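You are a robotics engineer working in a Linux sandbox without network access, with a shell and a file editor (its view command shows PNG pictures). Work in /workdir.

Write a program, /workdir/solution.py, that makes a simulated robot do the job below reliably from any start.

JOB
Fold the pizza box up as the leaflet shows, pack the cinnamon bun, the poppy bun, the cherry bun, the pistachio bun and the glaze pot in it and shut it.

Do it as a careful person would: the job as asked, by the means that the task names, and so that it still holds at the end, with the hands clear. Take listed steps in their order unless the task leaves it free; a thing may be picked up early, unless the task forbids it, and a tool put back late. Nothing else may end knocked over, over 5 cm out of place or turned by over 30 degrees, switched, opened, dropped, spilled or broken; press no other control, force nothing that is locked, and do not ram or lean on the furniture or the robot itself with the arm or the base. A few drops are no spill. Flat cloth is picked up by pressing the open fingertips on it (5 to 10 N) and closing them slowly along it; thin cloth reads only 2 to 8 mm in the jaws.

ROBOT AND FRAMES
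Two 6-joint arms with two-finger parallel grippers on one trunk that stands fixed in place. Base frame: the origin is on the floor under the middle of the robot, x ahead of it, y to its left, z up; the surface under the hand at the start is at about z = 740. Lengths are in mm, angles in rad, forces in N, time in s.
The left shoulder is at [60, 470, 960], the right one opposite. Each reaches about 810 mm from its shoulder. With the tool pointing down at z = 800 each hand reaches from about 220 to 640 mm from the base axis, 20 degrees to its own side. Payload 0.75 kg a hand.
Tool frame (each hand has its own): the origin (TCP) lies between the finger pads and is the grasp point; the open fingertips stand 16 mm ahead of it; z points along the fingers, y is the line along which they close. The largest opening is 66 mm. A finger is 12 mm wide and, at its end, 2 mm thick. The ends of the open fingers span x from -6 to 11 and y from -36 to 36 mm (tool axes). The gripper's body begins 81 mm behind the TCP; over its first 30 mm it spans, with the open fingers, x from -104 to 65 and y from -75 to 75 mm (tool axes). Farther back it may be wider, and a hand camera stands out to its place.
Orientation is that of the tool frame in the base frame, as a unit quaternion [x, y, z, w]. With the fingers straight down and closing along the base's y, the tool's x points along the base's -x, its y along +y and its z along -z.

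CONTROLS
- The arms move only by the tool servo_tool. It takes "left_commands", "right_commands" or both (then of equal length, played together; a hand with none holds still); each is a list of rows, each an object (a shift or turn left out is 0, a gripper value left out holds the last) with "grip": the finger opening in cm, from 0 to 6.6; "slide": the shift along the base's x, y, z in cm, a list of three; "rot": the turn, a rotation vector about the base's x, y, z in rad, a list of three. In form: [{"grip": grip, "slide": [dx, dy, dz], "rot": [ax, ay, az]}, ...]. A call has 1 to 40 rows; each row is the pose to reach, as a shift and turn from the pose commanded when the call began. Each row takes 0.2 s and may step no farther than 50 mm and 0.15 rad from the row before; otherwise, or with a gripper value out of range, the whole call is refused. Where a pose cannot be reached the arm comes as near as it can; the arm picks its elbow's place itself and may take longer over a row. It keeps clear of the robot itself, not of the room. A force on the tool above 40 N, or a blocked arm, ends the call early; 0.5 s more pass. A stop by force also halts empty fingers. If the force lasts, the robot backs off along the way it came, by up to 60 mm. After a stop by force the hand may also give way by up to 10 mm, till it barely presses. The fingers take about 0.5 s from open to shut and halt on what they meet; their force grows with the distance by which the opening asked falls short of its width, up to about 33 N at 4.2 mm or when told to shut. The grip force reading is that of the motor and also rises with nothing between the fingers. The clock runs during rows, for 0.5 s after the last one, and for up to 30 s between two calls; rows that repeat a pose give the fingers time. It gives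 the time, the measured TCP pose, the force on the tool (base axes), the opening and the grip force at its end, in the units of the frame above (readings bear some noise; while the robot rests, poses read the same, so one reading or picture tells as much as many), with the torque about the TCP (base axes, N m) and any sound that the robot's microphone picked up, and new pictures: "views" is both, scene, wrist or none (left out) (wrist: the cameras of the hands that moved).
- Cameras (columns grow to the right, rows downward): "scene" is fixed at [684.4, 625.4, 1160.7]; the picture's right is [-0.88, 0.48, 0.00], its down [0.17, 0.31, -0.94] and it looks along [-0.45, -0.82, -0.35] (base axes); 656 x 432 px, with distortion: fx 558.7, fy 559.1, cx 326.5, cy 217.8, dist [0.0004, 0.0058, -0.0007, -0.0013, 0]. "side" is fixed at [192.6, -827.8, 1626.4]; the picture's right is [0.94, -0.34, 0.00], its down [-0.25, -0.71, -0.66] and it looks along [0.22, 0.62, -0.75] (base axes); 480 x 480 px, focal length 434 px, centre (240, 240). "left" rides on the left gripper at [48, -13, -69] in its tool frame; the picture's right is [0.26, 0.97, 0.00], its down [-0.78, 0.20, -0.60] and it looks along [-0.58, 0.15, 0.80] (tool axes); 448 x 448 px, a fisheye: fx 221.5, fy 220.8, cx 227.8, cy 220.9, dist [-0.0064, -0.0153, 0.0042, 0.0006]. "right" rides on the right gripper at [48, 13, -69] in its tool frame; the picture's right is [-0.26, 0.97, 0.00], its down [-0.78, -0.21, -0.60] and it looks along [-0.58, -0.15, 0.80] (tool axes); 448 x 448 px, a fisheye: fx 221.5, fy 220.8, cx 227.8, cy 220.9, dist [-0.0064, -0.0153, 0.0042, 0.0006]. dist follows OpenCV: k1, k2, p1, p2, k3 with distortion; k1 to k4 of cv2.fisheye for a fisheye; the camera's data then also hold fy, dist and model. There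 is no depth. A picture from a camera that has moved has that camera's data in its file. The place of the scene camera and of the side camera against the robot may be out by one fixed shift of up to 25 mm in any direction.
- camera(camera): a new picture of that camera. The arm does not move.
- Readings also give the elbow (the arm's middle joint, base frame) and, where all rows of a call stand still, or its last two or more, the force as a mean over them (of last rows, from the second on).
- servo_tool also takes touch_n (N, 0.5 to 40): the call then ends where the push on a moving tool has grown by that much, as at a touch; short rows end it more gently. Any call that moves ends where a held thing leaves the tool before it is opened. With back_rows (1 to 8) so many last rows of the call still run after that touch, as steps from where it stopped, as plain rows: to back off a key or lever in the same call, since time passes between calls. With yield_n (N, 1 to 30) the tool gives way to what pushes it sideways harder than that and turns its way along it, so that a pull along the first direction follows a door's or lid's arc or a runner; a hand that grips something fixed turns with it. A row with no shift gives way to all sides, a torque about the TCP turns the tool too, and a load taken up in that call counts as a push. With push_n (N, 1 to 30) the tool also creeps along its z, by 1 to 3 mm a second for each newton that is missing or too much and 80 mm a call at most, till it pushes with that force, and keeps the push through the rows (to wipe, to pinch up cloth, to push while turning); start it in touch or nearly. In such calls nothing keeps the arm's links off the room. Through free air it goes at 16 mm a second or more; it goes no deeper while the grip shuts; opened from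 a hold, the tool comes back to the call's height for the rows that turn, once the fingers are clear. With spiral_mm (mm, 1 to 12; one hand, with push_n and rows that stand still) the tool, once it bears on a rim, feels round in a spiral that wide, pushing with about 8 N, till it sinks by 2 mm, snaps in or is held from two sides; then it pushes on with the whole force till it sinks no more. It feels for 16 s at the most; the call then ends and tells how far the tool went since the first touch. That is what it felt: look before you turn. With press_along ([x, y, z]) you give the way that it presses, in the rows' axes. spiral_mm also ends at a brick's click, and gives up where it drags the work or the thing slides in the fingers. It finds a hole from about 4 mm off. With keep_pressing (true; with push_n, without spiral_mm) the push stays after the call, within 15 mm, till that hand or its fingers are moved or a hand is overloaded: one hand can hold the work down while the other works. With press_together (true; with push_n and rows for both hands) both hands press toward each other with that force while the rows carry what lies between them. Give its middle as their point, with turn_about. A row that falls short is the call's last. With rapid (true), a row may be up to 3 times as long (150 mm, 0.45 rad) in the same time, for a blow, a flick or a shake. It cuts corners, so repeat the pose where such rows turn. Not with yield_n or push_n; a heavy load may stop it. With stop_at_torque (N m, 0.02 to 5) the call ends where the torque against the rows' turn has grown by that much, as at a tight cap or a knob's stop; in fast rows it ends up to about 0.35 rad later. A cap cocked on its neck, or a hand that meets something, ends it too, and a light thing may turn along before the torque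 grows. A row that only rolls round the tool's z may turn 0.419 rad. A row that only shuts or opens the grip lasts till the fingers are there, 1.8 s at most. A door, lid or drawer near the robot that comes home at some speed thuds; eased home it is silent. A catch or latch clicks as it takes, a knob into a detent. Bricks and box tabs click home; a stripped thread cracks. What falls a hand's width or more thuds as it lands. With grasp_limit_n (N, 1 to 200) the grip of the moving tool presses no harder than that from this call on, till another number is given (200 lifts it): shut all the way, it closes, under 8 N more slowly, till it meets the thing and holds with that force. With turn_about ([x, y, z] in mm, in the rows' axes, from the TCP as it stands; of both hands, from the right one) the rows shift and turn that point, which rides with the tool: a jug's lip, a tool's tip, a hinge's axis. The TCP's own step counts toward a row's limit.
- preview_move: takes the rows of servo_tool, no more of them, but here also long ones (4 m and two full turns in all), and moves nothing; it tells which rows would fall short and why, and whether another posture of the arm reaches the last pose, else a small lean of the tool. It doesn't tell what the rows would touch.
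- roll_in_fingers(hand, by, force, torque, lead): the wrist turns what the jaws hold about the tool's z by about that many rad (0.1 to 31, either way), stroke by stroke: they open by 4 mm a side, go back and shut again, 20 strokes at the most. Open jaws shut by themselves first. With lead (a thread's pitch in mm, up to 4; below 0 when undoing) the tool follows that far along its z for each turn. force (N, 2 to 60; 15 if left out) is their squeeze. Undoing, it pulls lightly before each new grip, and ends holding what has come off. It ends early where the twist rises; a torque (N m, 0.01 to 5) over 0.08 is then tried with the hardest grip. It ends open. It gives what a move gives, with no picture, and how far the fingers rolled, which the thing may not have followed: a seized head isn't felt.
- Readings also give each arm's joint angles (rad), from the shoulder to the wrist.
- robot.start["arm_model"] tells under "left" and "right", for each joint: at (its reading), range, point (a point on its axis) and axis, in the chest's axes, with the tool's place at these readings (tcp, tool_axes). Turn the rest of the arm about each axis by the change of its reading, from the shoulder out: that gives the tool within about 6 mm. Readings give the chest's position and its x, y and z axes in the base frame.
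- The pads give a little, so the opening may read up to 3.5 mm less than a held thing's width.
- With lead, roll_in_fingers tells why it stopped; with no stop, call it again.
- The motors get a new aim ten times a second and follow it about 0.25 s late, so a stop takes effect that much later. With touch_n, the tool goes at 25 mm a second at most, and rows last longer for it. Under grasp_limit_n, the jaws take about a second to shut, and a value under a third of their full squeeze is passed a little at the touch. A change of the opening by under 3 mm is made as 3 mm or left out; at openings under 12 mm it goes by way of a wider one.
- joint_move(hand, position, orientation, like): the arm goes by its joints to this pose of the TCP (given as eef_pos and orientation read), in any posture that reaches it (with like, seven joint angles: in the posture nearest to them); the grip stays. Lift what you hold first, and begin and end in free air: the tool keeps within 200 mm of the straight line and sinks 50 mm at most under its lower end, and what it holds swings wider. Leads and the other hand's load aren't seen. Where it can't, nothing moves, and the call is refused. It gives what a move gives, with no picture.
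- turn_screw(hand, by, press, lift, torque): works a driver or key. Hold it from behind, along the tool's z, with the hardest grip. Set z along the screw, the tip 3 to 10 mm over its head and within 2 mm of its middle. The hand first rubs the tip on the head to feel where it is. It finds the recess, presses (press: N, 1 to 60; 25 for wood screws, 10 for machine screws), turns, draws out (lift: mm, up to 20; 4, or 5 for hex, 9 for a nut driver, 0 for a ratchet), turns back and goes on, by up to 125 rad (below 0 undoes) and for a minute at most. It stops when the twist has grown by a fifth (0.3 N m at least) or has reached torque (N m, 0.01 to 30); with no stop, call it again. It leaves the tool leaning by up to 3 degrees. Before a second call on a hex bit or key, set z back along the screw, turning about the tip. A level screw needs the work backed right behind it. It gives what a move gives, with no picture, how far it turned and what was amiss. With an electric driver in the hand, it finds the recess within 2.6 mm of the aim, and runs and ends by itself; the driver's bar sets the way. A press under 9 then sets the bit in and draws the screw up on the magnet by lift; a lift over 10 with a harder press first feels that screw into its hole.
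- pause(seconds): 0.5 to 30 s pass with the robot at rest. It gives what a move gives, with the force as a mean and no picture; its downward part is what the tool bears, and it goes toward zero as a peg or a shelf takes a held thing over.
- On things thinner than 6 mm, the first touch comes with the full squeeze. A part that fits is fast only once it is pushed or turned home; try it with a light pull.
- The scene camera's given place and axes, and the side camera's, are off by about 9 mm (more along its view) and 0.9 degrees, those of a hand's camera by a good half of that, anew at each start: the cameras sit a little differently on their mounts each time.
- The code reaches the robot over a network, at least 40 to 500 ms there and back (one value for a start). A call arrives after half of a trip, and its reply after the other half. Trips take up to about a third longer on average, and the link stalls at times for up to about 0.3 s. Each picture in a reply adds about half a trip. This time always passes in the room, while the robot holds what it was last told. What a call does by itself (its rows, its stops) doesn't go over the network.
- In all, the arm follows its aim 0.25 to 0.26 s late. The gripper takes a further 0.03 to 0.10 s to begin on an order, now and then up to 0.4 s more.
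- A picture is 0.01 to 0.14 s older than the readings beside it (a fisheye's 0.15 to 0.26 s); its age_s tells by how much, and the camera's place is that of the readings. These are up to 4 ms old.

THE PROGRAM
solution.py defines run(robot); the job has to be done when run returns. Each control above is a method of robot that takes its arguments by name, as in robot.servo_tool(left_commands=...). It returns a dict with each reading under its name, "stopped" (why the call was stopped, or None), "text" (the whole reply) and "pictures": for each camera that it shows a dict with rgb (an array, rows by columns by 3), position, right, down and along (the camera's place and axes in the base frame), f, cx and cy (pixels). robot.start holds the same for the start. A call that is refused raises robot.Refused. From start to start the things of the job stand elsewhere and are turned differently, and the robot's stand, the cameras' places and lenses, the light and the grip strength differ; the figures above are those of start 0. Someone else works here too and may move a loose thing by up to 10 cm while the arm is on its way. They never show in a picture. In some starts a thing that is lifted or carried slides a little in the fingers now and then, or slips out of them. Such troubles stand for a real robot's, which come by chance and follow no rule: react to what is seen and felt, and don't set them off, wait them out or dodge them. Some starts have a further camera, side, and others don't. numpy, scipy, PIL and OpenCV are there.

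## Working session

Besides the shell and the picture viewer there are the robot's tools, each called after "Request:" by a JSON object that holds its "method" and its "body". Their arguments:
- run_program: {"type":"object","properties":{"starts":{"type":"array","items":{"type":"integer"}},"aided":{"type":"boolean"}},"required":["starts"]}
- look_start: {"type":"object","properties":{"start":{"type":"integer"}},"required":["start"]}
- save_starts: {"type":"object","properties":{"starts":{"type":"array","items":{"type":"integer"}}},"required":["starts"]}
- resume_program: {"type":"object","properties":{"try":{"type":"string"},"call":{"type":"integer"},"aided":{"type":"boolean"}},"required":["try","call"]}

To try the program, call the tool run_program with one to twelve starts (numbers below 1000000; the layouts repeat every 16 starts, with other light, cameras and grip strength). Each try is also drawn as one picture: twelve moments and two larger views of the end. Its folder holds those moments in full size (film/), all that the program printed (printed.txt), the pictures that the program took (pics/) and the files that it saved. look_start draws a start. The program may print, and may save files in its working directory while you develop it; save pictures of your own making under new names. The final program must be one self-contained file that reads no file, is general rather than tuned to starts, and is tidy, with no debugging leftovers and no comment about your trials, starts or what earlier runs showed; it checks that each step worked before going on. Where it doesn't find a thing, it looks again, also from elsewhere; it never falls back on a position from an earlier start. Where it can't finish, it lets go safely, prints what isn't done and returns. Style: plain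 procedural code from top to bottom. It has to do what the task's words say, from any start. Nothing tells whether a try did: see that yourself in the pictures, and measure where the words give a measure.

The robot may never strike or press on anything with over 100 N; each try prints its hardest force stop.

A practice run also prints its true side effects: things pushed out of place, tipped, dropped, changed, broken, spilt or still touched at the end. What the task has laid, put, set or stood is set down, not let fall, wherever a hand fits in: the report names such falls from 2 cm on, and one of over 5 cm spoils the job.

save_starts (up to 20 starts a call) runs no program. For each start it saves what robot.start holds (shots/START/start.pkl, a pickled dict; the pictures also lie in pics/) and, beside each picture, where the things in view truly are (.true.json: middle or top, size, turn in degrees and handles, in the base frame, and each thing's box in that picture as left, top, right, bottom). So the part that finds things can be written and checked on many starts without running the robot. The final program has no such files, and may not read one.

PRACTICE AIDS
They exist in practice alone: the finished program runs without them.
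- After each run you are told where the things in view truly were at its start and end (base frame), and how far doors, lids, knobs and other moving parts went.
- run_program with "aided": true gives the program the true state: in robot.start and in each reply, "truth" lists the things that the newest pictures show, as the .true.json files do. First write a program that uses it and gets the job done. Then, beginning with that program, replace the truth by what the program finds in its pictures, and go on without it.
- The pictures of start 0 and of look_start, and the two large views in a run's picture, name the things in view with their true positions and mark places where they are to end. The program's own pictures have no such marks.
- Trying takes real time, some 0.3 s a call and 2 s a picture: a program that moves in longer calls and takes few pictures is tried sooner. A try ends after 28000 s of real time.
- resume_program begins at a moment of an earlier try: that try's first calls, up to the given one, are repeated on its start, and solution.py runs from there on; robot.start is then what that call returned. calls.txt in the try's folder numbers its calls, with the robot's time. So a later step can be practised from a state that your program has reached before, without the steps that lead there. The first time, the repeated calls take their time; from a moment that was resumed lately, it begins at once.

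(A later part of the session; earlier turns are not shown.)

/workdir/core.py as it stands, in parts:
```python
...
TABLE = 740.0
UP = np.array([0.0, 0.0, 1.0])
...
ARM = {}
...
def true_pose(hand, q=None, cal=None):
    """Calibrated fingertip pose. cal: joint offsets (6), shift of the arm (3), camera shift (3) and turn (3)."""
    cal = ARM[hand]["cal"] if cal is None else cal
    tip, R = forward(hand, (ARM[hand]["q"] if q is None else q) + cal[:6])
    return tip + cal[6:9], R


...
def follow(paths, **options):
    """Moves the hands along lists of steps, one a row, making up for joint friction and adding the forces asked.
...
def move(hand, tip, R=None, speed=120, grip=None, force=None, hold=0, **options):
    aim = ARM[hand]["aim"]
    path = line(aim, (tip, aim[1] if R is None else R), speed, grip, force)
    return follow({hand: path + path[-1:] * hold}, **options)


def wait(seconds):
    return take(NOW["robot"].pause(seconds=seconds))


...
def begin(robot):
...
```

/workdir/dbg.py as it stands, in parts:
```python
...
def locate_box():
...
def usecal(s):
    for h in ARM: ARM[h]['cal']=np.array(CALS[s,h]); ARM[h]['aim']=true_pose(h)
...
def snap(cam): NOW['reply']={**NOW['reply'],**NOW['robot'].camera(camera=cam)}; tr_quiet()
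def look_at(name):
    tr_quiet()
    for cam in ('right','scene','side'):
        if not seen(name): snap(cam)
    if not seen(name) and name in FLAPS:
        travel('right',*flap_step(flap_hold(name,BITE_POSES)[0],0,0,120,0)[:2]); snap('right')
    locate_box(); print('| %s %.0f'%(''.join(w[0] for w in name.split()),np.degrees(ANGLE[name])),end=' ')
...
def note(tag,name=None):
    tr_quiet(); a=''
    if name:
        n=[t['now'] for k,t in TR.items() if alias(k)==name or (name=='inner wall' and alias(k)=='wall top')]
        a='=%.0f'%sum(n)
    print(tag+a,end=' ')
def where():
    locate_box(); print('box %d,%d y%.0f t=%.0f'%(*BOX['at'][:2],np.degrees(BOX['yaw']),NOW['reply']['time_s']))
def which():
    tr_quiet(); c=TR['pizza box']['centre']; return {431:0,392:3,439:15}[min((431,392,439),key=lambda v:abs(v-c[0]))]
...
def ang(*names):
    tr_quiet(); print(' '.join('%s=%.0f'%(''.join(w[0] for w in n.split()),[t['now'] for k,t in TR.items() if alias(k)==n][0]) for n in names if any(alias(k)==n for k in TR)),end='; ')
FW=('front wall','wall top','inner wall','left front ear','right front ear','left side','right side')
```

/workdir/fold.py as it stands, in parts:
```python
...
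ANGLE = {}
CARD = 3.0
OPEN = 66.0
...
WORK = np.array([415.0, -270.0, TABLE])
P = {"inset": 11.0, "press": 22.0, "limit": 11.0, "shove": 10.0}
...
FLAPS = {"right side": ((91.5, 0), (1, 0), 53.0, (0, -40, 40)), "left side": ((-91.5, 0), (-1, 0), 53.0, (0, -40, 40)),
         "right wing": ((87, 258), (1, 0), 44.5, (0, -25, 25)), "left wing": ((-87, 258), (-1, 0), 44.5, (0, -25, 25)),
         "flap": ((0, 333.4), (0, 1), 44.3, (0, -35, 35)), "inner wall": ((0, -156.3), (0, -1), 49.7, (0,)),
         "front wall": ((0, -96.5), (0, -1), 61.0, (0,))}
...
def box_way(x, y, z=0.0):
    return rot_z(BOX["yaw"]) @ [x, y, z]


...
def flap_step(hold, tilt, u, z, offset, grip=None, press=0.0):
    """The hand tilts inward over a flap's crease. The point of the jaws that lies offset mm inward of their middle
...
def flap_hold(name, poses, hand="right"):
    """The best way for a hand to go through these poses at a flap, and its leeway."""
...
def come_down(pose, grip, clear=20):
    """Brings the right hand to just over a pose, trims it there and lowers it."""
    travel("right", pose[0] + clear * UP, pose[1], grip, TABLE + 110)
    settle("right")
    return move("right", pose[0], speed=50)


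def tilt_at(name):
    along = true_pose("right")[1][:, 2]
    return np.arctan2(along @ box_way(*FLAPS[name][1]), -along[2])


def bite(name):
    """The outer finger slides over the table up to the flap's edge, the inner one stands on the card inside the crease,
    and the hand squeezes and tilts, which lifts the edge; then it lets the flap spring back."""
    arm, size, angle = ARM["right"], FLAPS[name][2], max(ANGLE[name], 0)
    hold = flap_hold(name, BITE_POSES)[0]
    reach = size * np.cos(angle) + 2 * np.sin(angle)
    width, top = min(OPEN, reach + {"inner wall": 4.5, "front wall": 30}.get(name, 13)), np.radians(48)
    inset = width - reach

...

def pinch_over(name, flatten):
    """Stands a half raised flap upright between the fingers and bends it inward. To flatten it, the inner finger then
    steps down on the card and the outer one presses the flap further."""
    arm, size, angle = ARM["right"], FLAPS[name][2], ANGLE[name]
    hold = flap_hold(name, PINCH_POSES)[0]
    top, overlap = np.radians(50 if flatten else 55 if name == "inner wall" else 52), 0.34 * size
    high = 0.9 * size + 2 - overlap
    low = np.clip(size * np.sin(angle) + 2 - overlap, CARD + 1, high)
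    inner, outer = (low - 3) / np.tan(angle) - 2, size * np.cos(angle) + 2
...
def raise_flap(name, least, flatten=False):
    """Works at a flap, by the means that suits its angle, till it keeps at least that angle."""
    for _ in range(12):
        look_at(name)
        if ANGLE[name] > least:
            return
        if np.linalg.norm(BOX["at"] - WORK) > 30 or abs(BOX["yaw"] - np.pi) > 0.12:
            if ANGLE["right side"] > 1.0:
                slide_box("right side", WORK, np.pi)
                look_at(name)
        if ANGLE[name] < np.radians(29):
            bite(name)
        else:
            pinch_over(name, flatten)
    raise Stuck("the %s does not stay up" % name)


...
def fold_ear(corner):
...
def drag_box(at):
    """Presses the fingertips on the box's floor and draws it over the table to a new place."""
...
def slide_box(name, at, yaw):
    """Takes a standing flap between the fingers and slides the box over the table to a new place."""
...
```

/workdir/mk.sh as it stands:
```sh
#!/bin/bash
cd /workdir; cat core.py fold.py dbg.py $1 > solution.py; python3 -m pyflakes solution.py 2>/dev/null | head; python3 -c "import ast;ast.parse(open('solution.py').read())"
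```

Request:
{"method": "resume_program", "body": {"try": "035_start3", "call": 185, "aided": true}}

```text
start 3: the program ran to its end; ended at 566 s after 32 calls; force stops 0; side effects: none; picture: runs/036_start3/film.png
truly, at the start (base frame, mm): pizza box middle [392.0, -210.0, 741.0], turned -167.0 degrees; cinnamon bun middle [327.0, 106.0, 762.0]; pizza box inside top [392.0, -212.0, 743.0], turned -167.0 degrees; poppy bun middle [328.0, 196.0, 762.0]; cherry bun middle [418.0, 105.0, 762.0]; pistachio bun middle [418.0, 195.0, 762.0]; glaze pot middle [507.0, 105.0, 764.0], turned -90.0 degrees; dark serving board middle [418.0, 150.0, 745.0], turned -90.0 degrees; pizza box right side middle [277.0, -237.0, 741.0], turned to 0.0 degrees (shut 90.0, open 0.0); pizza box right front ear middle [249.0, -118.0, 741.0], turned to -0.0 degrees (shut 90.0, open 0.0); pizza box inner wall middle [350.0, -33.0, 741.0], turned to 0.0 degrees (shut 90.0, open 0.0); pizza box front wall middle [364.0, -90.0, 741.0], turned to -0.0 degrees (shut 90.0, open 0.0); pizza box wall top middle [357.0, -61.0, 741.0], turned to -0.0 degrees (shut 90.0, open 0.0); pizza box right back ear middle [305.0, -357.0, 741.0], turned to 0.0 degrees (shut 90.0, open 0.0); pizza box left front ear middle [479.0, -64.0, 741.0], turned to -0.0 degrees (shut 90.0, open 0.0); pizza box left side middle [507.0, -183.0, 741.0], turned to 0.0 degrees (shut 90.0, open 0.0)
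truly, at the end (base frame, mm): pizza box middle [374.0, -278.0, 741.0], turned -180.0 degrees; cinnamon bun middle [327.0, 106.0, 762.0]; pizza box inside top [374.0, -280.0, 743.0], turned -180.0 degrees; poppy bun middle [328.0, 196.0, 762.0]; cherry bun middle [418.0, 105.0, 762.0]; pistachio bun middle [418.0, 195.0, 762.0]; glaze pot middle [507.0, 105.0, 764.0], turned -90.0 degrees; pizza box left side middle [492.0, -278.0, 743.0], turned to 2.4 degrees (shut 90.0, open 0.0); pizza box left back ear middle [492.0, -401.0, 743.0], turned to 0.1 degrees (shut 90.0, open 0.0); pizza box left front ear middle [492.0, -156.0, 743.0], turned to 0.1 degrees (shut 90.0, open 0.0); pizza box back wall middle [374.0, -402.0, 741.0], turned to -0.0 degrees (shut 90.0, open 0.0); pizza box front wall middle [374.0, -155.0, 742.0], turned to 0.2 degrees (shut 90.0, open 0.0); pizza box wall top middle [374.0, -125.0, 742.0], turned to -0.0 degrees (shut 90.0, open 0.0); pizza box right side middle [279.0, -278.0, 768.0], turned to 82.0 degrees (shut 90.0, open 0.0); pizza box inner wall middle [374.0, -96.0, 742.0], turned to -0.0 degrees (shut 90.0, open 0.0); pizza box right back ear middle [278.0, -401.0, 768.0], turned to -0.7 degrees (shut 90.0, open 0.0)
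truly, parts that move: pizza box right side turns from 90 (shut) to 0 (open) degrees: 0 at the start, 0 to 140.8 on the way, 82 at the end; pizza box right front ear turns from 90 (shut) to 0 (open) degrees: -0 at the start, -9.9 to -0 on the way, -0.6 at the end; pizza box inner wall turns from 90 (shut) to 0 (open) degrees: 0 at the start, 0 to 0 on the way, -0 at the end; pizza box front wall turns from 90 (shut) to 0 (open) degrees: -0 at the start, -0 to 0.3 on the way, 0.2 at the end; pizza box wall top turns from 90 (shut) to 0 (open) degrees: -0 at the start, -0.1 to -0 on the way, -0 at the end; pizza box right back ear turns from 90 (shut) to 0 (open) degrees: 0 at the start, -10.1 to 0.3 on the way, -0.7 at the end; pizza box left front ear turns from 90 (shut) to 0 (open) degrees: -0 at the start, -0 to 0.2 on the way, 0.1 at the end; pizza box left side turns from 90 (shut) to 0 (open) degrees: 0 at the start, 0 to 12.3 on the way, 2.4 at the end
| ls 0 ('left side', -1, 0.17, 0)
down tl-73 in -4.6,5.8 out 61.4,1.0 w66.1 g0 F4,3 a0.0 b489
slid tl-73 in -13.7,5.0 out 52.2,0.3 w66.1 g0 F14,-2 a0.1 b483
stand tl-38 in -12.0,3.3 out 53.8,0.9 w65.8 g0 F8,14 a0.3 b482
cl tl-29 in -12.3,3.4 out 53.1,1.5 w65.5 g9 F12,14 a0.9 b483
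t tl-12 in -12.6,2.6 out 52.9,1.9 w65.5 g9 F17,14 a2.2 b483
t tl29 in -13.0,2.7 out 52.2,4.7 w65.2 g9 F17,13 a5.2 b482
t tl87 in -12.5,3.0 out 52.3,8.7 w65.0 g9 F16,14 a9.5 b481
| ls 3 ('left side', -1, 0.17, 0)
down tl-57 in 1.1,7.8 out 67.1,4.0 w66.1 g0 F1,4 a3.0 b477
slid tl-62 in -13.3,4.6 out 52.7,0.6 w66.1 g0 F16,-3 a3.0 b477
stand tl-43 in -13.0,3.0 out 53.1,0.3 w66.1 g0 F13,14 a2.9 b476
cl tl-39 in -12.5,2.8 out 52.6,0.3 w65.2 g9 F14,13 a3.0 b475
t tl-10 in -12.2,2.5 out 52.8,2.0 w65.0 g10 F17,12 a5.1 b473
t tl25 in -12.3,2.7 out 52.7,4.4 w65.0 g8 F18,13 a7.6 b473
t tl90 in -12.8,2.9 out 51.6,8.8 w64.7 g9 F16,13 a12.3 b473
```

```bash
cd /workdir && python3 - <<'E'
s=open('fold.py').read()
a=s.index('def bite(name):'); b=s.index('def pinch_over')
new='''def outer_height(name):
    tip, R = true_pose("right")
    return tip[2] + np.sign(R[:, 1] @ box_way(*FLAPS[name][1])) * R[2, 1] * ARM["right"]["width"] / 2


def bite(name):
    """The outer finger slides over the table up to the flap's edge, the inner one stands on the card inside the crease,
    and the hand squeezes and tilts, which lifts the edge; then it lets the flap spring back."""
    arm, size, angle = ARM["right"], FLAPS[name][2], max(ANGLE[name], 0)
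    flat = angle < np.radians(6)
    top = np.radians(33 if flat else 42 if name == "front wall" else 48)
    hold = flap_hold(name, [(-0.08, -5, 70, 33), (-0.08, -5, 3, 33)] + [(t, -18, 3, 30) for t in (top / 3, top / 1.5, top)])[0]
    reach = size * np.cos(angle) + 2 * np.sin(angle)
    width = min(OPEN, reach + {"inner wall": 4.5, "front wall": 30}.get(name, 13))
    inset, level = width - reach, -0.04

    def sliding(u, press):
        return flap_step(hold, -0.085, reach + u, 0, -width / 2, width, press)

    def standing(tilt, w, grip, press):
        return flap_step(hold, tilt, -inset - 5, CARD, w / 2, grip, press)
    come_down(sliding(8, 3), width, 15 + size * np.sin(angle) + 45 * (name == "front wall"))
    follow({"right": [sliding(u, 3) for u in (8, 8, 5, 2, -1, -4, -5)] + [sliding(-5, 18)] * 2})
    if flat:
        ground = outer_height(name)
        for _ in range(4):
            follow({"right": [standing(level, width, width, 20)] * 2})
            gap = outer_height(name) - ground
            note("g%.1f" % gap)
            if gap > 0.15:
                level -= (gap - 0.2) / width
                break
            level += 0.015
    if follow({"right": [standing(level, width, width, 20)] * 2 + [standing(level, width - 1, width - 12, 21)] * 4}, grasp_limit_n=P["limit"]):
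        note("c%.0f" % (arm["width"] - width))
        if flat: note("g%.1f" % (outer_height(name) - ground))
        inside = np.clip(arm["width"] + 1.5 - reach, 1, inset)
        tilts = np.r_[-0.02, 0.02, np.linspace(0, top, int(top / 0.08) + 1)[1:]]
        rise = np.minimum(np.sin(angle) + (3 + inside * np.sin(tilts)) / size, 0.8)
        widths = size * np.sqrt(1 - rise ** 2) + inside * np.cos(tilts)
        widths += np.linspace(arm["width"] - widths[0], -3 * top, len(tilts))
        if follow({"right": [standing(t, w, w - 9 - 8 * t, 21 - 8 * t) for t, w in zip(tilts, widths)]}) and (arm["width"] > widths[-1] - 9 or not flat):
            wait(4)
        note("t%.0f" % (arm["width"] - widths[-1]), name)
    tilt = tilt_at(name)
    follow({"right": [standing(tilt, w, w, 6) for w in np.linspace(arm["width"], OPEN, 5)] + [standing(tilt, OPEN, OPEN, 6)]
            + [standing(t, OPEN, OPEN, 6) for t in np.linspace(tilt, 0, 8)]})
    move("right", arm["aim"][0] + 70 * UP, grip=OPEN)


'''
s=s[:a]+new+s[b:]
s=s.replace("for _ in range(12):\n        look_at(name)","for _ in range(9):\n        look_at(name)")
open('fold.py','w').write(s)
E
cat > tmp/r.py <<'E'
def run(robot):
    begin(robot); usecal(which()); locate_box()
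    drag_box(np.array([415,-285,TABLE])); where()
    for n in ('right side','left side'):
        raise_flap(n,np.radians(80)); where()
    slide_box('right side',WORK,np.pi); where()
    for c,n in (((-1,-1),'left front ear'),((1,-1),'right front ear'),((1,1),'right back ear'),((-1,1),'left back ear')):
        look_at(n); fold_ear(c); ang('left side','right side',n); where()
    raise_flap('inner wall',np.radians(82)); ang(*FW); where()
    for i in range(5):
        look_at('front wall')
        if ANGLE['front wall']>np.radians(35): break
        bite('front wall'); ang(*FW); where()
    slide_box('right side',np.array([400,-75,TABLE]),np.pi); where()
    snap('scene')
E
./mk.sh tmp/r.py
```

```text
(no output)
```

Request:
{"method": "run_program", "body": {"starts": [3], "aided": true}}

```text
start 3: the program ran to its end; ended at 579 s after 234 calls; force stops 0; side effects: none; picture: runs/037_start3/film.png
truly, at the start (base frame, mm): pizza box middle [392.0, -210.0, 741.0], turned -167.0 degrees; cinnamon bun middle [327.0, 106.0, 762.0]; pizza box inside top [392.0, -212.0, 743.0], turned -167.0 degrees; poppy bun middle [328.0, 196.0, 762.0]; cherry bun middle [418.0, 105.0, 762.0]; pistachio bun middle [418.0, 195.0, 762.0]; glaze pot middle [507.0, 105.0, 764.0], turned -90.0 degrees; dark serving board middle [418.0, 150.0, 745.0], turned -90.0 degrees; pizza box right side middle [277.0, -237.0, 741.0], turned to 0.0 degrees (shut 90.0, open 0.0); pizza box right front ear middle [249.0, -118.0, 741.0], turned to -0.0 degrees (shut 90.0, open 0.0); pizza box inner wall middle [350.0, -33.0, 741.0], turned to 0.0 degrees (shut 90.0, open 0.0); pizza box front wall middle [364.0, -90.0, 741.0], turned to -0.0 degrees (shut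 90.0, open 0.0); pizza box wall top middle [357.0, -61.0, 741.0], turned to -0.0 degrees (shut 90.0, open 0.0); pizza box right back ear middle [305.0, -357.0, 741.0], turned to 0.0 degrees (shut 90.0, open 0.0); pizza box left front ear middle [479.0, -64.0, 741.0], turned to -0.0 degrees (shut 90.0, open 0.0); pizza box left side middle [507.0, -183.0, 741.0], turned to 0.0 degrees (shut 90.0, open 0.0)
truly, at the end (base frame, mm): pizza box middle [400.0, -79.0, 742.0], turned 179.0 degrees; cinnamon bun middle [327.0, 106.0, 762.0]; pizza box inside top [400.0, -80.0, 743.0], turned 179.0 degrees; poppy bun middle [328.0, 196.0, 762.0]; cherry bun middle [418.0, 105.0, 762.0]; pistachio bun middle [418.0, 195.0, 762.0]; glaze pot middle [507.0, 105.0, 764.0], turned -90.0 degrees; pizza box right side middle [301.0, -76.0, 767.0], turned to 72.7 degrees (shut 90.0, open 0.0); pizza box right front ear middle [329.0, 27.0, 775.0], turned to 68.8 degrees (shut 90.0, open 0.0); pizza box right back ear middle [322.0, -185.0, 774.0], turned to 59.2 degrees (shut 90.0, open 0.0); pizza box inner wall middle [403.0, 47.0, 803.0], turned to 81.5 degrees (shut 90.0, open 0.0); pizza box front wall middle [403.0, 38.0, 759.0], turned to 42.1 degrees (shut 90.0, open 0.0); pizza box wall top middle [403.0, 60.0, 779.0], turned to 1.0 degrees (shut 90.0, open 0.0); pizza box back wall middle [397.0, -202.0, 742.0], turned to -0.2 degrees (shut 90.0, open 0.0); pizza box left front ear middle [472.0, 18.0, 774.0], turned to 79.2 degrees (shut 90.0, open 0.0); pizza box left side middle [497.0, -81.0, 768.0], turned to 77.5 degrees (shut 90.0, open 0.0)
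truly, parts that move: pizza box right side turns from 90 (shut) to 0 (open) degrees: 0 at the start, 0 to 141.2 on the way, 72.7 at the end; pizza box right front ear turns from 90 (shut) to 0 (open) degrees: -0 at the start, -10.7 to 122.1 on the way, 68.8 at the end; pizza box inner wall turns from 90 (shut) to 0 (open) degrees: 0 at the start, 0 to 139.7 on the way, 81.5 at the end; pizza box front wall turns from 90 (shut) to 0 (open) degrees: -0 at the start, -0.2 to 78 on the way, 42.1 at the end; pizza box wall top turns from 90 (shut) to 0 (open) degrees: -0 at the start, -0.2 to 10.8 on the way, 1 at the end; pizza box right back ear turns from 90 (shut) to 0 (open) degrees: 0 at the start, -11 to 103.7 on the way, 59.2 at the end; pizza box left front ear turns from 90 (shut) to 0 (open) degrees: -0 at the start, -10.7 to 135.1 on the way, 79.2 at the end; pizza box left side turns from 90 (shut) to 0 (open) degrees: 0 at the start, 0 to 141.2 on the way, 77.5 at the end
box 409,-274 y193 t=12
| rs 0 g0.6 c-1 g-0.0 t-15=18 | rs 18 c1 t-1=86 | rs 48 r2.0=90 o=141 | rs 83 box 425,-273 y191 t=105
| ls 0 | ls 0 g0.9 c-6 g0.3 t-14=3 | ls 3 g0.3 c-1 g0.7 t-12=19 | ls 19 c-1 t-6=71 | ls 38 | ls 38 r2.0=90 o=141 | ls 83 box 416,-273 y179 t=245
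box 416,-272 y179 t=255
| lfe -1 ear ls=77 rs=82 lfe=79; box 419,-278 y182 t=279
| rfe -1 ear SHORT ['stopped in row 1 (right hand): the held thing left the tool; the commanded pose is now the measured one']
ls=77 rs=77 rfe=69; box 387,-319 y163 t=300
| rbe -1 ear ls=77 rs=84 rbe=60; box 309,-245 y230 t=326
| lbe -1 SHORT ['stopped in row 21 (right hand): the held thing left the tool; the commanded pose is now the measured one']
ear ls=78 rs=83 lbe=82; box 314,-241 y229 t=354
| iw 1 | iw 1 g0.8 c-1 g0.2 t1=39 | iw 12 c-1 t-1=64 | iw 31 r2.0=90 o=146 | iw 83 fw=-0 wt=1 iw=82 lfe=78 rfe=69 ls=78 rs=83; box 410,-283 y179 t=470
| fw -0 g0.1 g1.4 c-1 g-0.3 t-11=27 fw=8 wt=2 iw=82 lfe=78 rfe=69 ls=78 rs=79; box 408,-295 y179 t=499
| fw 8 c-2 t-4=53 fw=27 wt=2 iw=83 lfe=78 rfe=69 ls=78 rs=74; box 406,-305 y180 t=531
| fw 27 c-8 t-9=78 fw=43 wt=1 iw=82 lfe=79 rfe=69 ls=78 rs=73; box 405,-319 y180 t=563
| fw 43 box 400,-79 y179 t=578
```

```bash
cd /workdir && ls && cat mk.sh pr.sh pm.py && wc -l core.py fold.py dbg.py
```

```text
cal1.py
cal1_lib.py
cal2.py
cam.py
core.py
dbg.py
fit0.py
fold.py
kin.py
lib0.py
mk.sh
mont.py
pics
pm.py
pr.sh
runs
shots
solution.py
start0
tmp
#!/bin/bash
cd /workdir; cat core.py fold.py dbg.py $1 > solution.py; python3 -m pyflakes solution.py 2>/dev/null | head; python3 -c "import ast;ast.parse(open('solution.py').read())"
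#!/bin/bash
# pr.sh [n] : head of the newest printed.txt, leaving out what run_program's tail shows
f=$(ls -d /workdir/runs/* | tail -1)/printed.txt; head -c -${1:-1950} $f | cut -c1-170
import sys,glob
from mont import *
run=sorted(glob.glob('runs/%s_*'%sys.argv[1]))[0] if sys.argv[1]!='l' else sorted(glob.glob('runs/*'))[-1]
pat=sys.argv[2].split(','); a,b=int(sys.argv[3]),int(sys.argv[4]); cols=int(sys.argv[5]); sc=float(sys.argv[6])
f=[x for x in sorted(glob.glob(run+'/pics/*.png')) if any(p in x.split('/')[-1] for p in pat) and a<=int(x.split('/')[-1].split('_')[0])<=b]
mont(f,'tmp/a.png',cols,sc,[x.split('/')[-1][:-4] for x in f])
  275 core.py
  294 fold.py
   78 dbg.py
  647 total
```

```bash
cd /workdir && cat core.py
```

```text
import numpy as np
import cv2
from scipy.ndimage import map_coordinates, gaussian_filter1d
from scipy.optimize import least_squares
from scipy.spatial.transform import Rotation

TABLE = 740.0
UP = np.array([0.0, 0.0, 1.0])
TIP = 16.0
JOINT_LO = np.array([-3.054, -1.815, 0.035, -3.054, -1.832, -3.054])
JOINT_HI = np.array([3.054, 1.221, 3.106, 3.054, 2.199, 3.054])
JOINT_STIFFNESS = np.array([150.0, 260.0, 430.0, 62.0, 100.0, 14.0])
GEAR_LOSS = np.array([0.0, 0.35, 0.35, 0.0, 0.0, 0.0])
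ARM = {}
NOW = {}


class Stuck(Exception):
    """The job can't be carried on."""


def unit(v):
    v = np.asarray(v, float)
    return v / np.linalg.norm(v)


def rot_x(a):
    return np.array([[1, 0, 0], [0, np.cos(a), -np.sin(a)], [0, np.sin(a), np.cos(a)]])


def rot_y(a):
    return np.array([[np.cos(a), 0, np.sin(a)], [0, 1, 0], [-np.sin(a), 0, np.cos(a)]])


def rot_z(a):
    return np.array([[np.cos(a), -np.sin(a), 0], [np.sin(a), np.cos(a), 0], [0, 0, 1]])


def turn(rotvec):
    return Rotation.from_rotvec(rotvec).as_matrix()


def turn_between(R0, R1):
    return Rotation.from_matrix(R1 @ R0.T).as_rotvec()


def tool_axes(along, closing):
    z = unit(along)
    y = unit(np.asarray(closing, float) - z * (z @ closing))
    return np.column_stack([np.cross(y, z), y, z])


def forward(hand, q, jacobian=False):
    """Fingertip pose of an ideal arm at the joint angles q."""
    s = -1 if hand == "left" else 1
    shoulder = np.array([60.0, -470.0 * s, 960.0])
    R1 = rot_z(s * q[0])
    R2 = R1 @ rot_y(q[1])
    elbow = shoulder + R2 @ [59.7, 0, 300]
    R3 = R2 @ rot_y(q[2])
    wrist = elbow + 300 * R3[:, 2]
    R4 = R3 @ rot_z(s * q[3])
    R = R4 @ rot_y(q[4]) @ rot_z(s * q[5])
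    tip = wrist + (199.7 + TIP) * R[:, 2]
    if not jacobian:
        return tip, R
    axes = np.array([s * UP, R1[:, 1], R1[:, 1], s * R3[:, 2], R4[:, 1], s * R[:, 2]])
    return np.cross(axes, tip - np.array([shoulder, shoulder, elbow, wrist, wrist, wrist])).T


def inverse(hand, tip, R):
    """Joint angles of an ideal arm for a fingertip pose, or None beyond its reach."""
    s = -1 if hand == "left" else 1
    w = tip - (199.7 + TIP) * R[:, 2] - [60.0, -470.0 * s, 960.0]
    upper, fore, kink = np.hypot(59.7, 300), 300.0, np.arctan2(59.7, 300)
    c = (w @ w - upper ** 2 - fore ** 2) / (2 * upper * fore)
    if abs(c) > 1:
        return None
    bend, heading = np.arccos(c), np.arctan2(w[1], w[0])
    q2 = np.arctan2(np.hypot(w[0], w[1]), w[2]) - np.arctan2(fore * np.sin(bend), upper + fore * c) - kink
    M = (rot_z(heading) @ rot_y(q2 + bend + kink)).T @ R
    return np.array([s * heading, q2, bend + kink, s * np.arctan2(M[1, 2], M[0, 2]),
                     np.arccos(np.clip(M[2, 2], -1, 1)), s * np.arctan2(M[2, 1], -M[2, 0])])


def true_pose(hand, q=None, cal=None):
    """Calibrated fingertip pose. cal: joint offsets (6), shift of the arm (3), camera shift (3) and turn (3)."""
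    cal = ARM[hand]["cal"] if cal is None else cal
    tip, R = forward(hand, (ARM[hand]["q"] if q is None else q) + cal[:6])
    return tip + cal[6:9], R


def joints_for(hand, tip, R):
    cal = ARM[hand]["cal"]
    q = inverse(hand, np.asarray(tip, float) - cal[6:9], R)
    return None if q is None else q - cal[:6]


def reachable(hand, tip, R, margin=0.05):
    q = joints_for(hand, tip, R)
    return q is not None and q[4] > 0.2 and bool(((q > JOINT_LO + margin) & (q < JOINT_HI - margin)).all())


def joint_lag(q, side):
    """Reading minus command that friction leaves; side is +1 for a joint that was rising, -1 for a falling one."""
    radius = 306 * np.sin(q[1] + 0.196) + 300 * np.sin(q[1] + q[2])
    rising = np.array([-3.0, 2.5, -2.0, -4.0, -4.5, -5.0])
    falling = np.array([2.5, np.clip(10 + 0.07 * radius, 25, 43), 13.0, 3.5, 6.0, 4.0])
    return (rising * (1 + side) + falling * (1 - side)) / 2000


def take(reply):
    NOW["reply"] = reply
    for hand, arm in ARM.items():
        arm["q"] = np.array(reply[hand + "_joint angles"], float)[[0, 1, 3, 4, 5, 6]]
        arm["width"] = reply[hand + "_grip_width"]
    return reply


def send(commands, **options):
    """Plays equally long lists of (joint command, opening) for one or both hands."""
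    poses = {}
    for hand, steps in commands.items():
        poses[hand] = [forward(hand, q) + (grip,) for q, grip in steps]
        poses[hand] = [(tip - TIP * R[:, 2], R, grip) for tip, R, grip in poses[hand]]
    rows = {hand: [] for hand in poses}
    count = len(next(iter(poses.values())))
    for i in range(count):
        before = {hand: poses[hand][i - 1] if i else ARM[hand]["sent"] for hand in poses}
        parts = 1 + int(max(max(np.linalg.norm(poses[hand][i][0] - before[hand][0]) / 48,
                                np.linalg.norm(turn_between(before[hand][1], poses[hand][i][1])) / 0.145) for hand in poses))
        for hand in poses:
            (p0, R0), (p1, R1, grip) = before[hand][:2], poses[hand][i]
            rows[hand] += [(p0 + (p1 - p0) * u, turn(turn_between(R0, R1) * u) @ R0, grip) for u in np.arange(1, parts + 1) / parts]
    count = len(next(iter(rows.values())))
    for first in range(0, count, 40):
        call = dict(options)
        if first + 40 < count:
            call.pop("views", None)
        for hand in rows:
            p0, R0 = ARM[hand]["sent"]
            call[hand + "_commands"] = [{"slide": ((p - p0) / 10).tolist(), "rot": turn_between(R0, R).tolist(), "grip": grip / 10}
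                                        for p, R, grip in rows[hand][first:first + 40]]
            ARM[hand]["sent"] = rows[hand][first:first + 40][-1][:2]
        reply = take(NOW["robot"].servo_tool(**call))
        if reply["stopped"] or "out of reach" in reply["text"]:
            debug("SHORT", [l[:150] for l in reply["text"].split("\n") if "out of reach" in l or "stopped" in l])
            for hand in rows:
                if reply["stopped"] or hand + " hand out of reach" in reply["text"]:
                    arm = ARM[hand]
                    arm["sent"] = np.array(reply[hand + "_eef_pos"], float), Rotation.from_quat(reply[hand + "_orientation"]).as_matrix()
                    arm["aim"], arm["trim"] = true_pose(hand), np.zeros(6)
            return False
    return True


def step(tip, R, grip=None, force=None):
    return np.asarray(tip, float), R, grip, force


def follow(paths, **options):
    """Moves the hands along lists of steps, one a row, making up for joint friction and adding the forces asked.
    The fingers answer sooner than the arm, so they get their orders a row later."""
    count = max(len(path) + (path[-1][2] not in (None, path[-2][2] if len(path) > 1 else ARM[hand]["grip"])) for hand, path in paths.items())
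    commands = {}
    for hand, path in paths.items():
        arm = ARM[hand]
        before = joints_for(hand, *arm["aim"])
        before = arm["q"] if before is None else before
        commands[hand] = []
        for tip, R, grip, force in path + path[-1:] * (count - len(path)):
            q = joints_for(hand, tip, R)
            if q is None:
                raise Stuck("a place is out of the %s hand's reach" % hand)
            arm["side"] = np.clip(arm["side"] + (q - before) / 0.0015, -1, 1)
            arm["trim"] = arm["trim"] * np.exp(-np.abs(q - before) / 0.03)
            command = q - joint_lag(q, arm["side"]) + arm["trim"]
            if force is not None:
                command = command + forward(hand, q, True).T @ force / 1000 / JOINT_STIFFNESS * (1 - GEAR_LOSS * arm["side"])
            commands[hand].append((command, arm["grip"]))
            arm["grip"] = arm["grip"] if grip is None else float(np.clip(grip, 0, 66))
            before = q
        arm["aim"] = path[-1][:2]
    return send(commands, **options)


def line(start, end, speed=120, grip=None, force=None):
    """Steps from one pose to another at about that many mm a second."""
    (p0, R0), (p1, R1) = start[:2], end[:2]
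    p1, spin = np.asarray(p1, float), turn_between(R0, R1)
    count = int(np.ceil(max(np.linalg.norm(p1 - p0) / (0.2 * speed), np.linalg.norm(spin) / min(0.125, speed / 600), 0.5)))
    return [step(p0 + (p1 - p0) * u, turn(spin * u) @ R0, grip, force) for u in np.arange(1, count + 1) / count]


def move(hand, tip, R=None, speed=120, grip=None, force=None, hold=0, **options):
    aim = ARM[hand]["aim"]
    path = line(aim, (tip, aim[1] if R is None else R), speed, grip, force)
    return follow({hand: path + path[-1:] * hold}, **options)


def wait(seconds):
    return take(NOW["robot"].pause(seconds=seconds))


def settle(hand, tolerance=1.2, tries=3):
    """In free air, trims the joint commands till the fingertips are at their aim."""
    arm = ARM[hand]
    for _ in range(tries):
        if np.linalg.norm(true_pose(hand)[0] - arm["aim"][0]) < tolerance:
            break
        miss = joints_for(hand, *arm["aim"]) - arm["q"]
        off = np.abs(miss) > 0.0012
        onward = off & (miss * arm["side"] > 0)
        arm["trim"] = np.where(onward, arm["trim"] + np.clip(miss, -0.02, 0.02), np.where(off, 0, arm["trim"]))
        arm["side"] = np.where(off, np.sign(miss), arm["side"])
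        follow({hand: [step(*arm["aim"])] * 2})
    return np.linalg.norm(true_pose(hand)[0] - arm["aim"][0])


def jump(hand, tip, R):
    """Goes by the joints to a pose in free air; the commanded pose is known exactly afterwards."""
    arm = ARM[hand]
    q = joints_for(hand, tip, R)
    arm["side"], arm["trim"] = np.sign(q - arm["q"]), np.zeros(6)
    command = q - joint_lag(q, arm["side"])
    p, Rc = forward(hand, command)
    p = p - TIP * Rc[:, 2]
    take(NOW["robot"].joint_move(hand=hand, position=p.tolist(), orientation=Rotation.from_matrix(Rc).as_quat().tolist(),
                                 like=np.insert(command, 2, 0).tolist()))
    arm["sent"], arm["aim"] = (p, Rc), (np.asarray(tip, float), R)


def begin(robot):
    NOW["robot"] = robot
    for hand in ("left", "right"):
        ARM[hand] = {"cal": np.zeros(15), "side": np.zeros(6), "trim": np.zeros(6), "grip": 66.0}
    take(robot.start)
    for hand, arm in ARM.items():
        arm["aim"] = true_pose(hand)
        arm["sent"] = (arm["aim"][0] - TIP * arm["aim"][1][:, 2], arm["aim"][1])


HAND_POINTS = np.array([[x, y, z] for x in (-20, 20) for y in (-77, 77) for z in (-89, -118)]
                       + [[64, y, z] for y in (-30, 30) for z in (-84, -110)]
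                       + [[-106, y, z] for y in (-25, 25) for z in (-110, -153)]
                       + [[x, y, -215] for x in (-45, 45) for y in (-45, 45)], float)


def leeway(hand, path):
    """How well a path can be followed: the least distance from a joint's end in rad, below zero if it can't."""
    least, before = 1.0, None
    for tip, R in (s[:2] for s in path):
        q = joints_for(hand, tip, R)
        if q is None or (before is not None and np.abs(q - before).max() > 2.0):
            return -1.0
        points = tip + HAND_POINTS @ R.T
        bench = np.maximum(points[:, 0] - 180, points[:, 2] - 845).min()
        least = min(least, (q - JOINT_LO).min() - 0.06, (JOINT_HI - q).min() - 0.06, q[4] - 0.25, bench / 100)
        before = q
    return least


def travel(hand, tip, R, grip=None, height=TABLE + 130):
    """Up, across at a safe height and down to a pose in free air."""
    here, there = ARM[hand]["aim"], np.asarray(tip, float)
    over = np.r_[there[:2], max(height, there[2])]
    up = np.r_[here[0][:2], max(height, here[0][2])]
    if up[2] > here[0][2] + 1:
        move(hand, up, speed=150)
    across = line((up, here[1]), (over, R), 220, grip)
    if np.linalg.norm(turn_between(here[1], R)) < 1.0 and leeway(hand, across) > -0.04:
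        follow({hand: across + line((over, R), (there, R), 150, grip)})
    else:
        jump(hand, over, R)
        move(hand, there, R, 150, grip)
```

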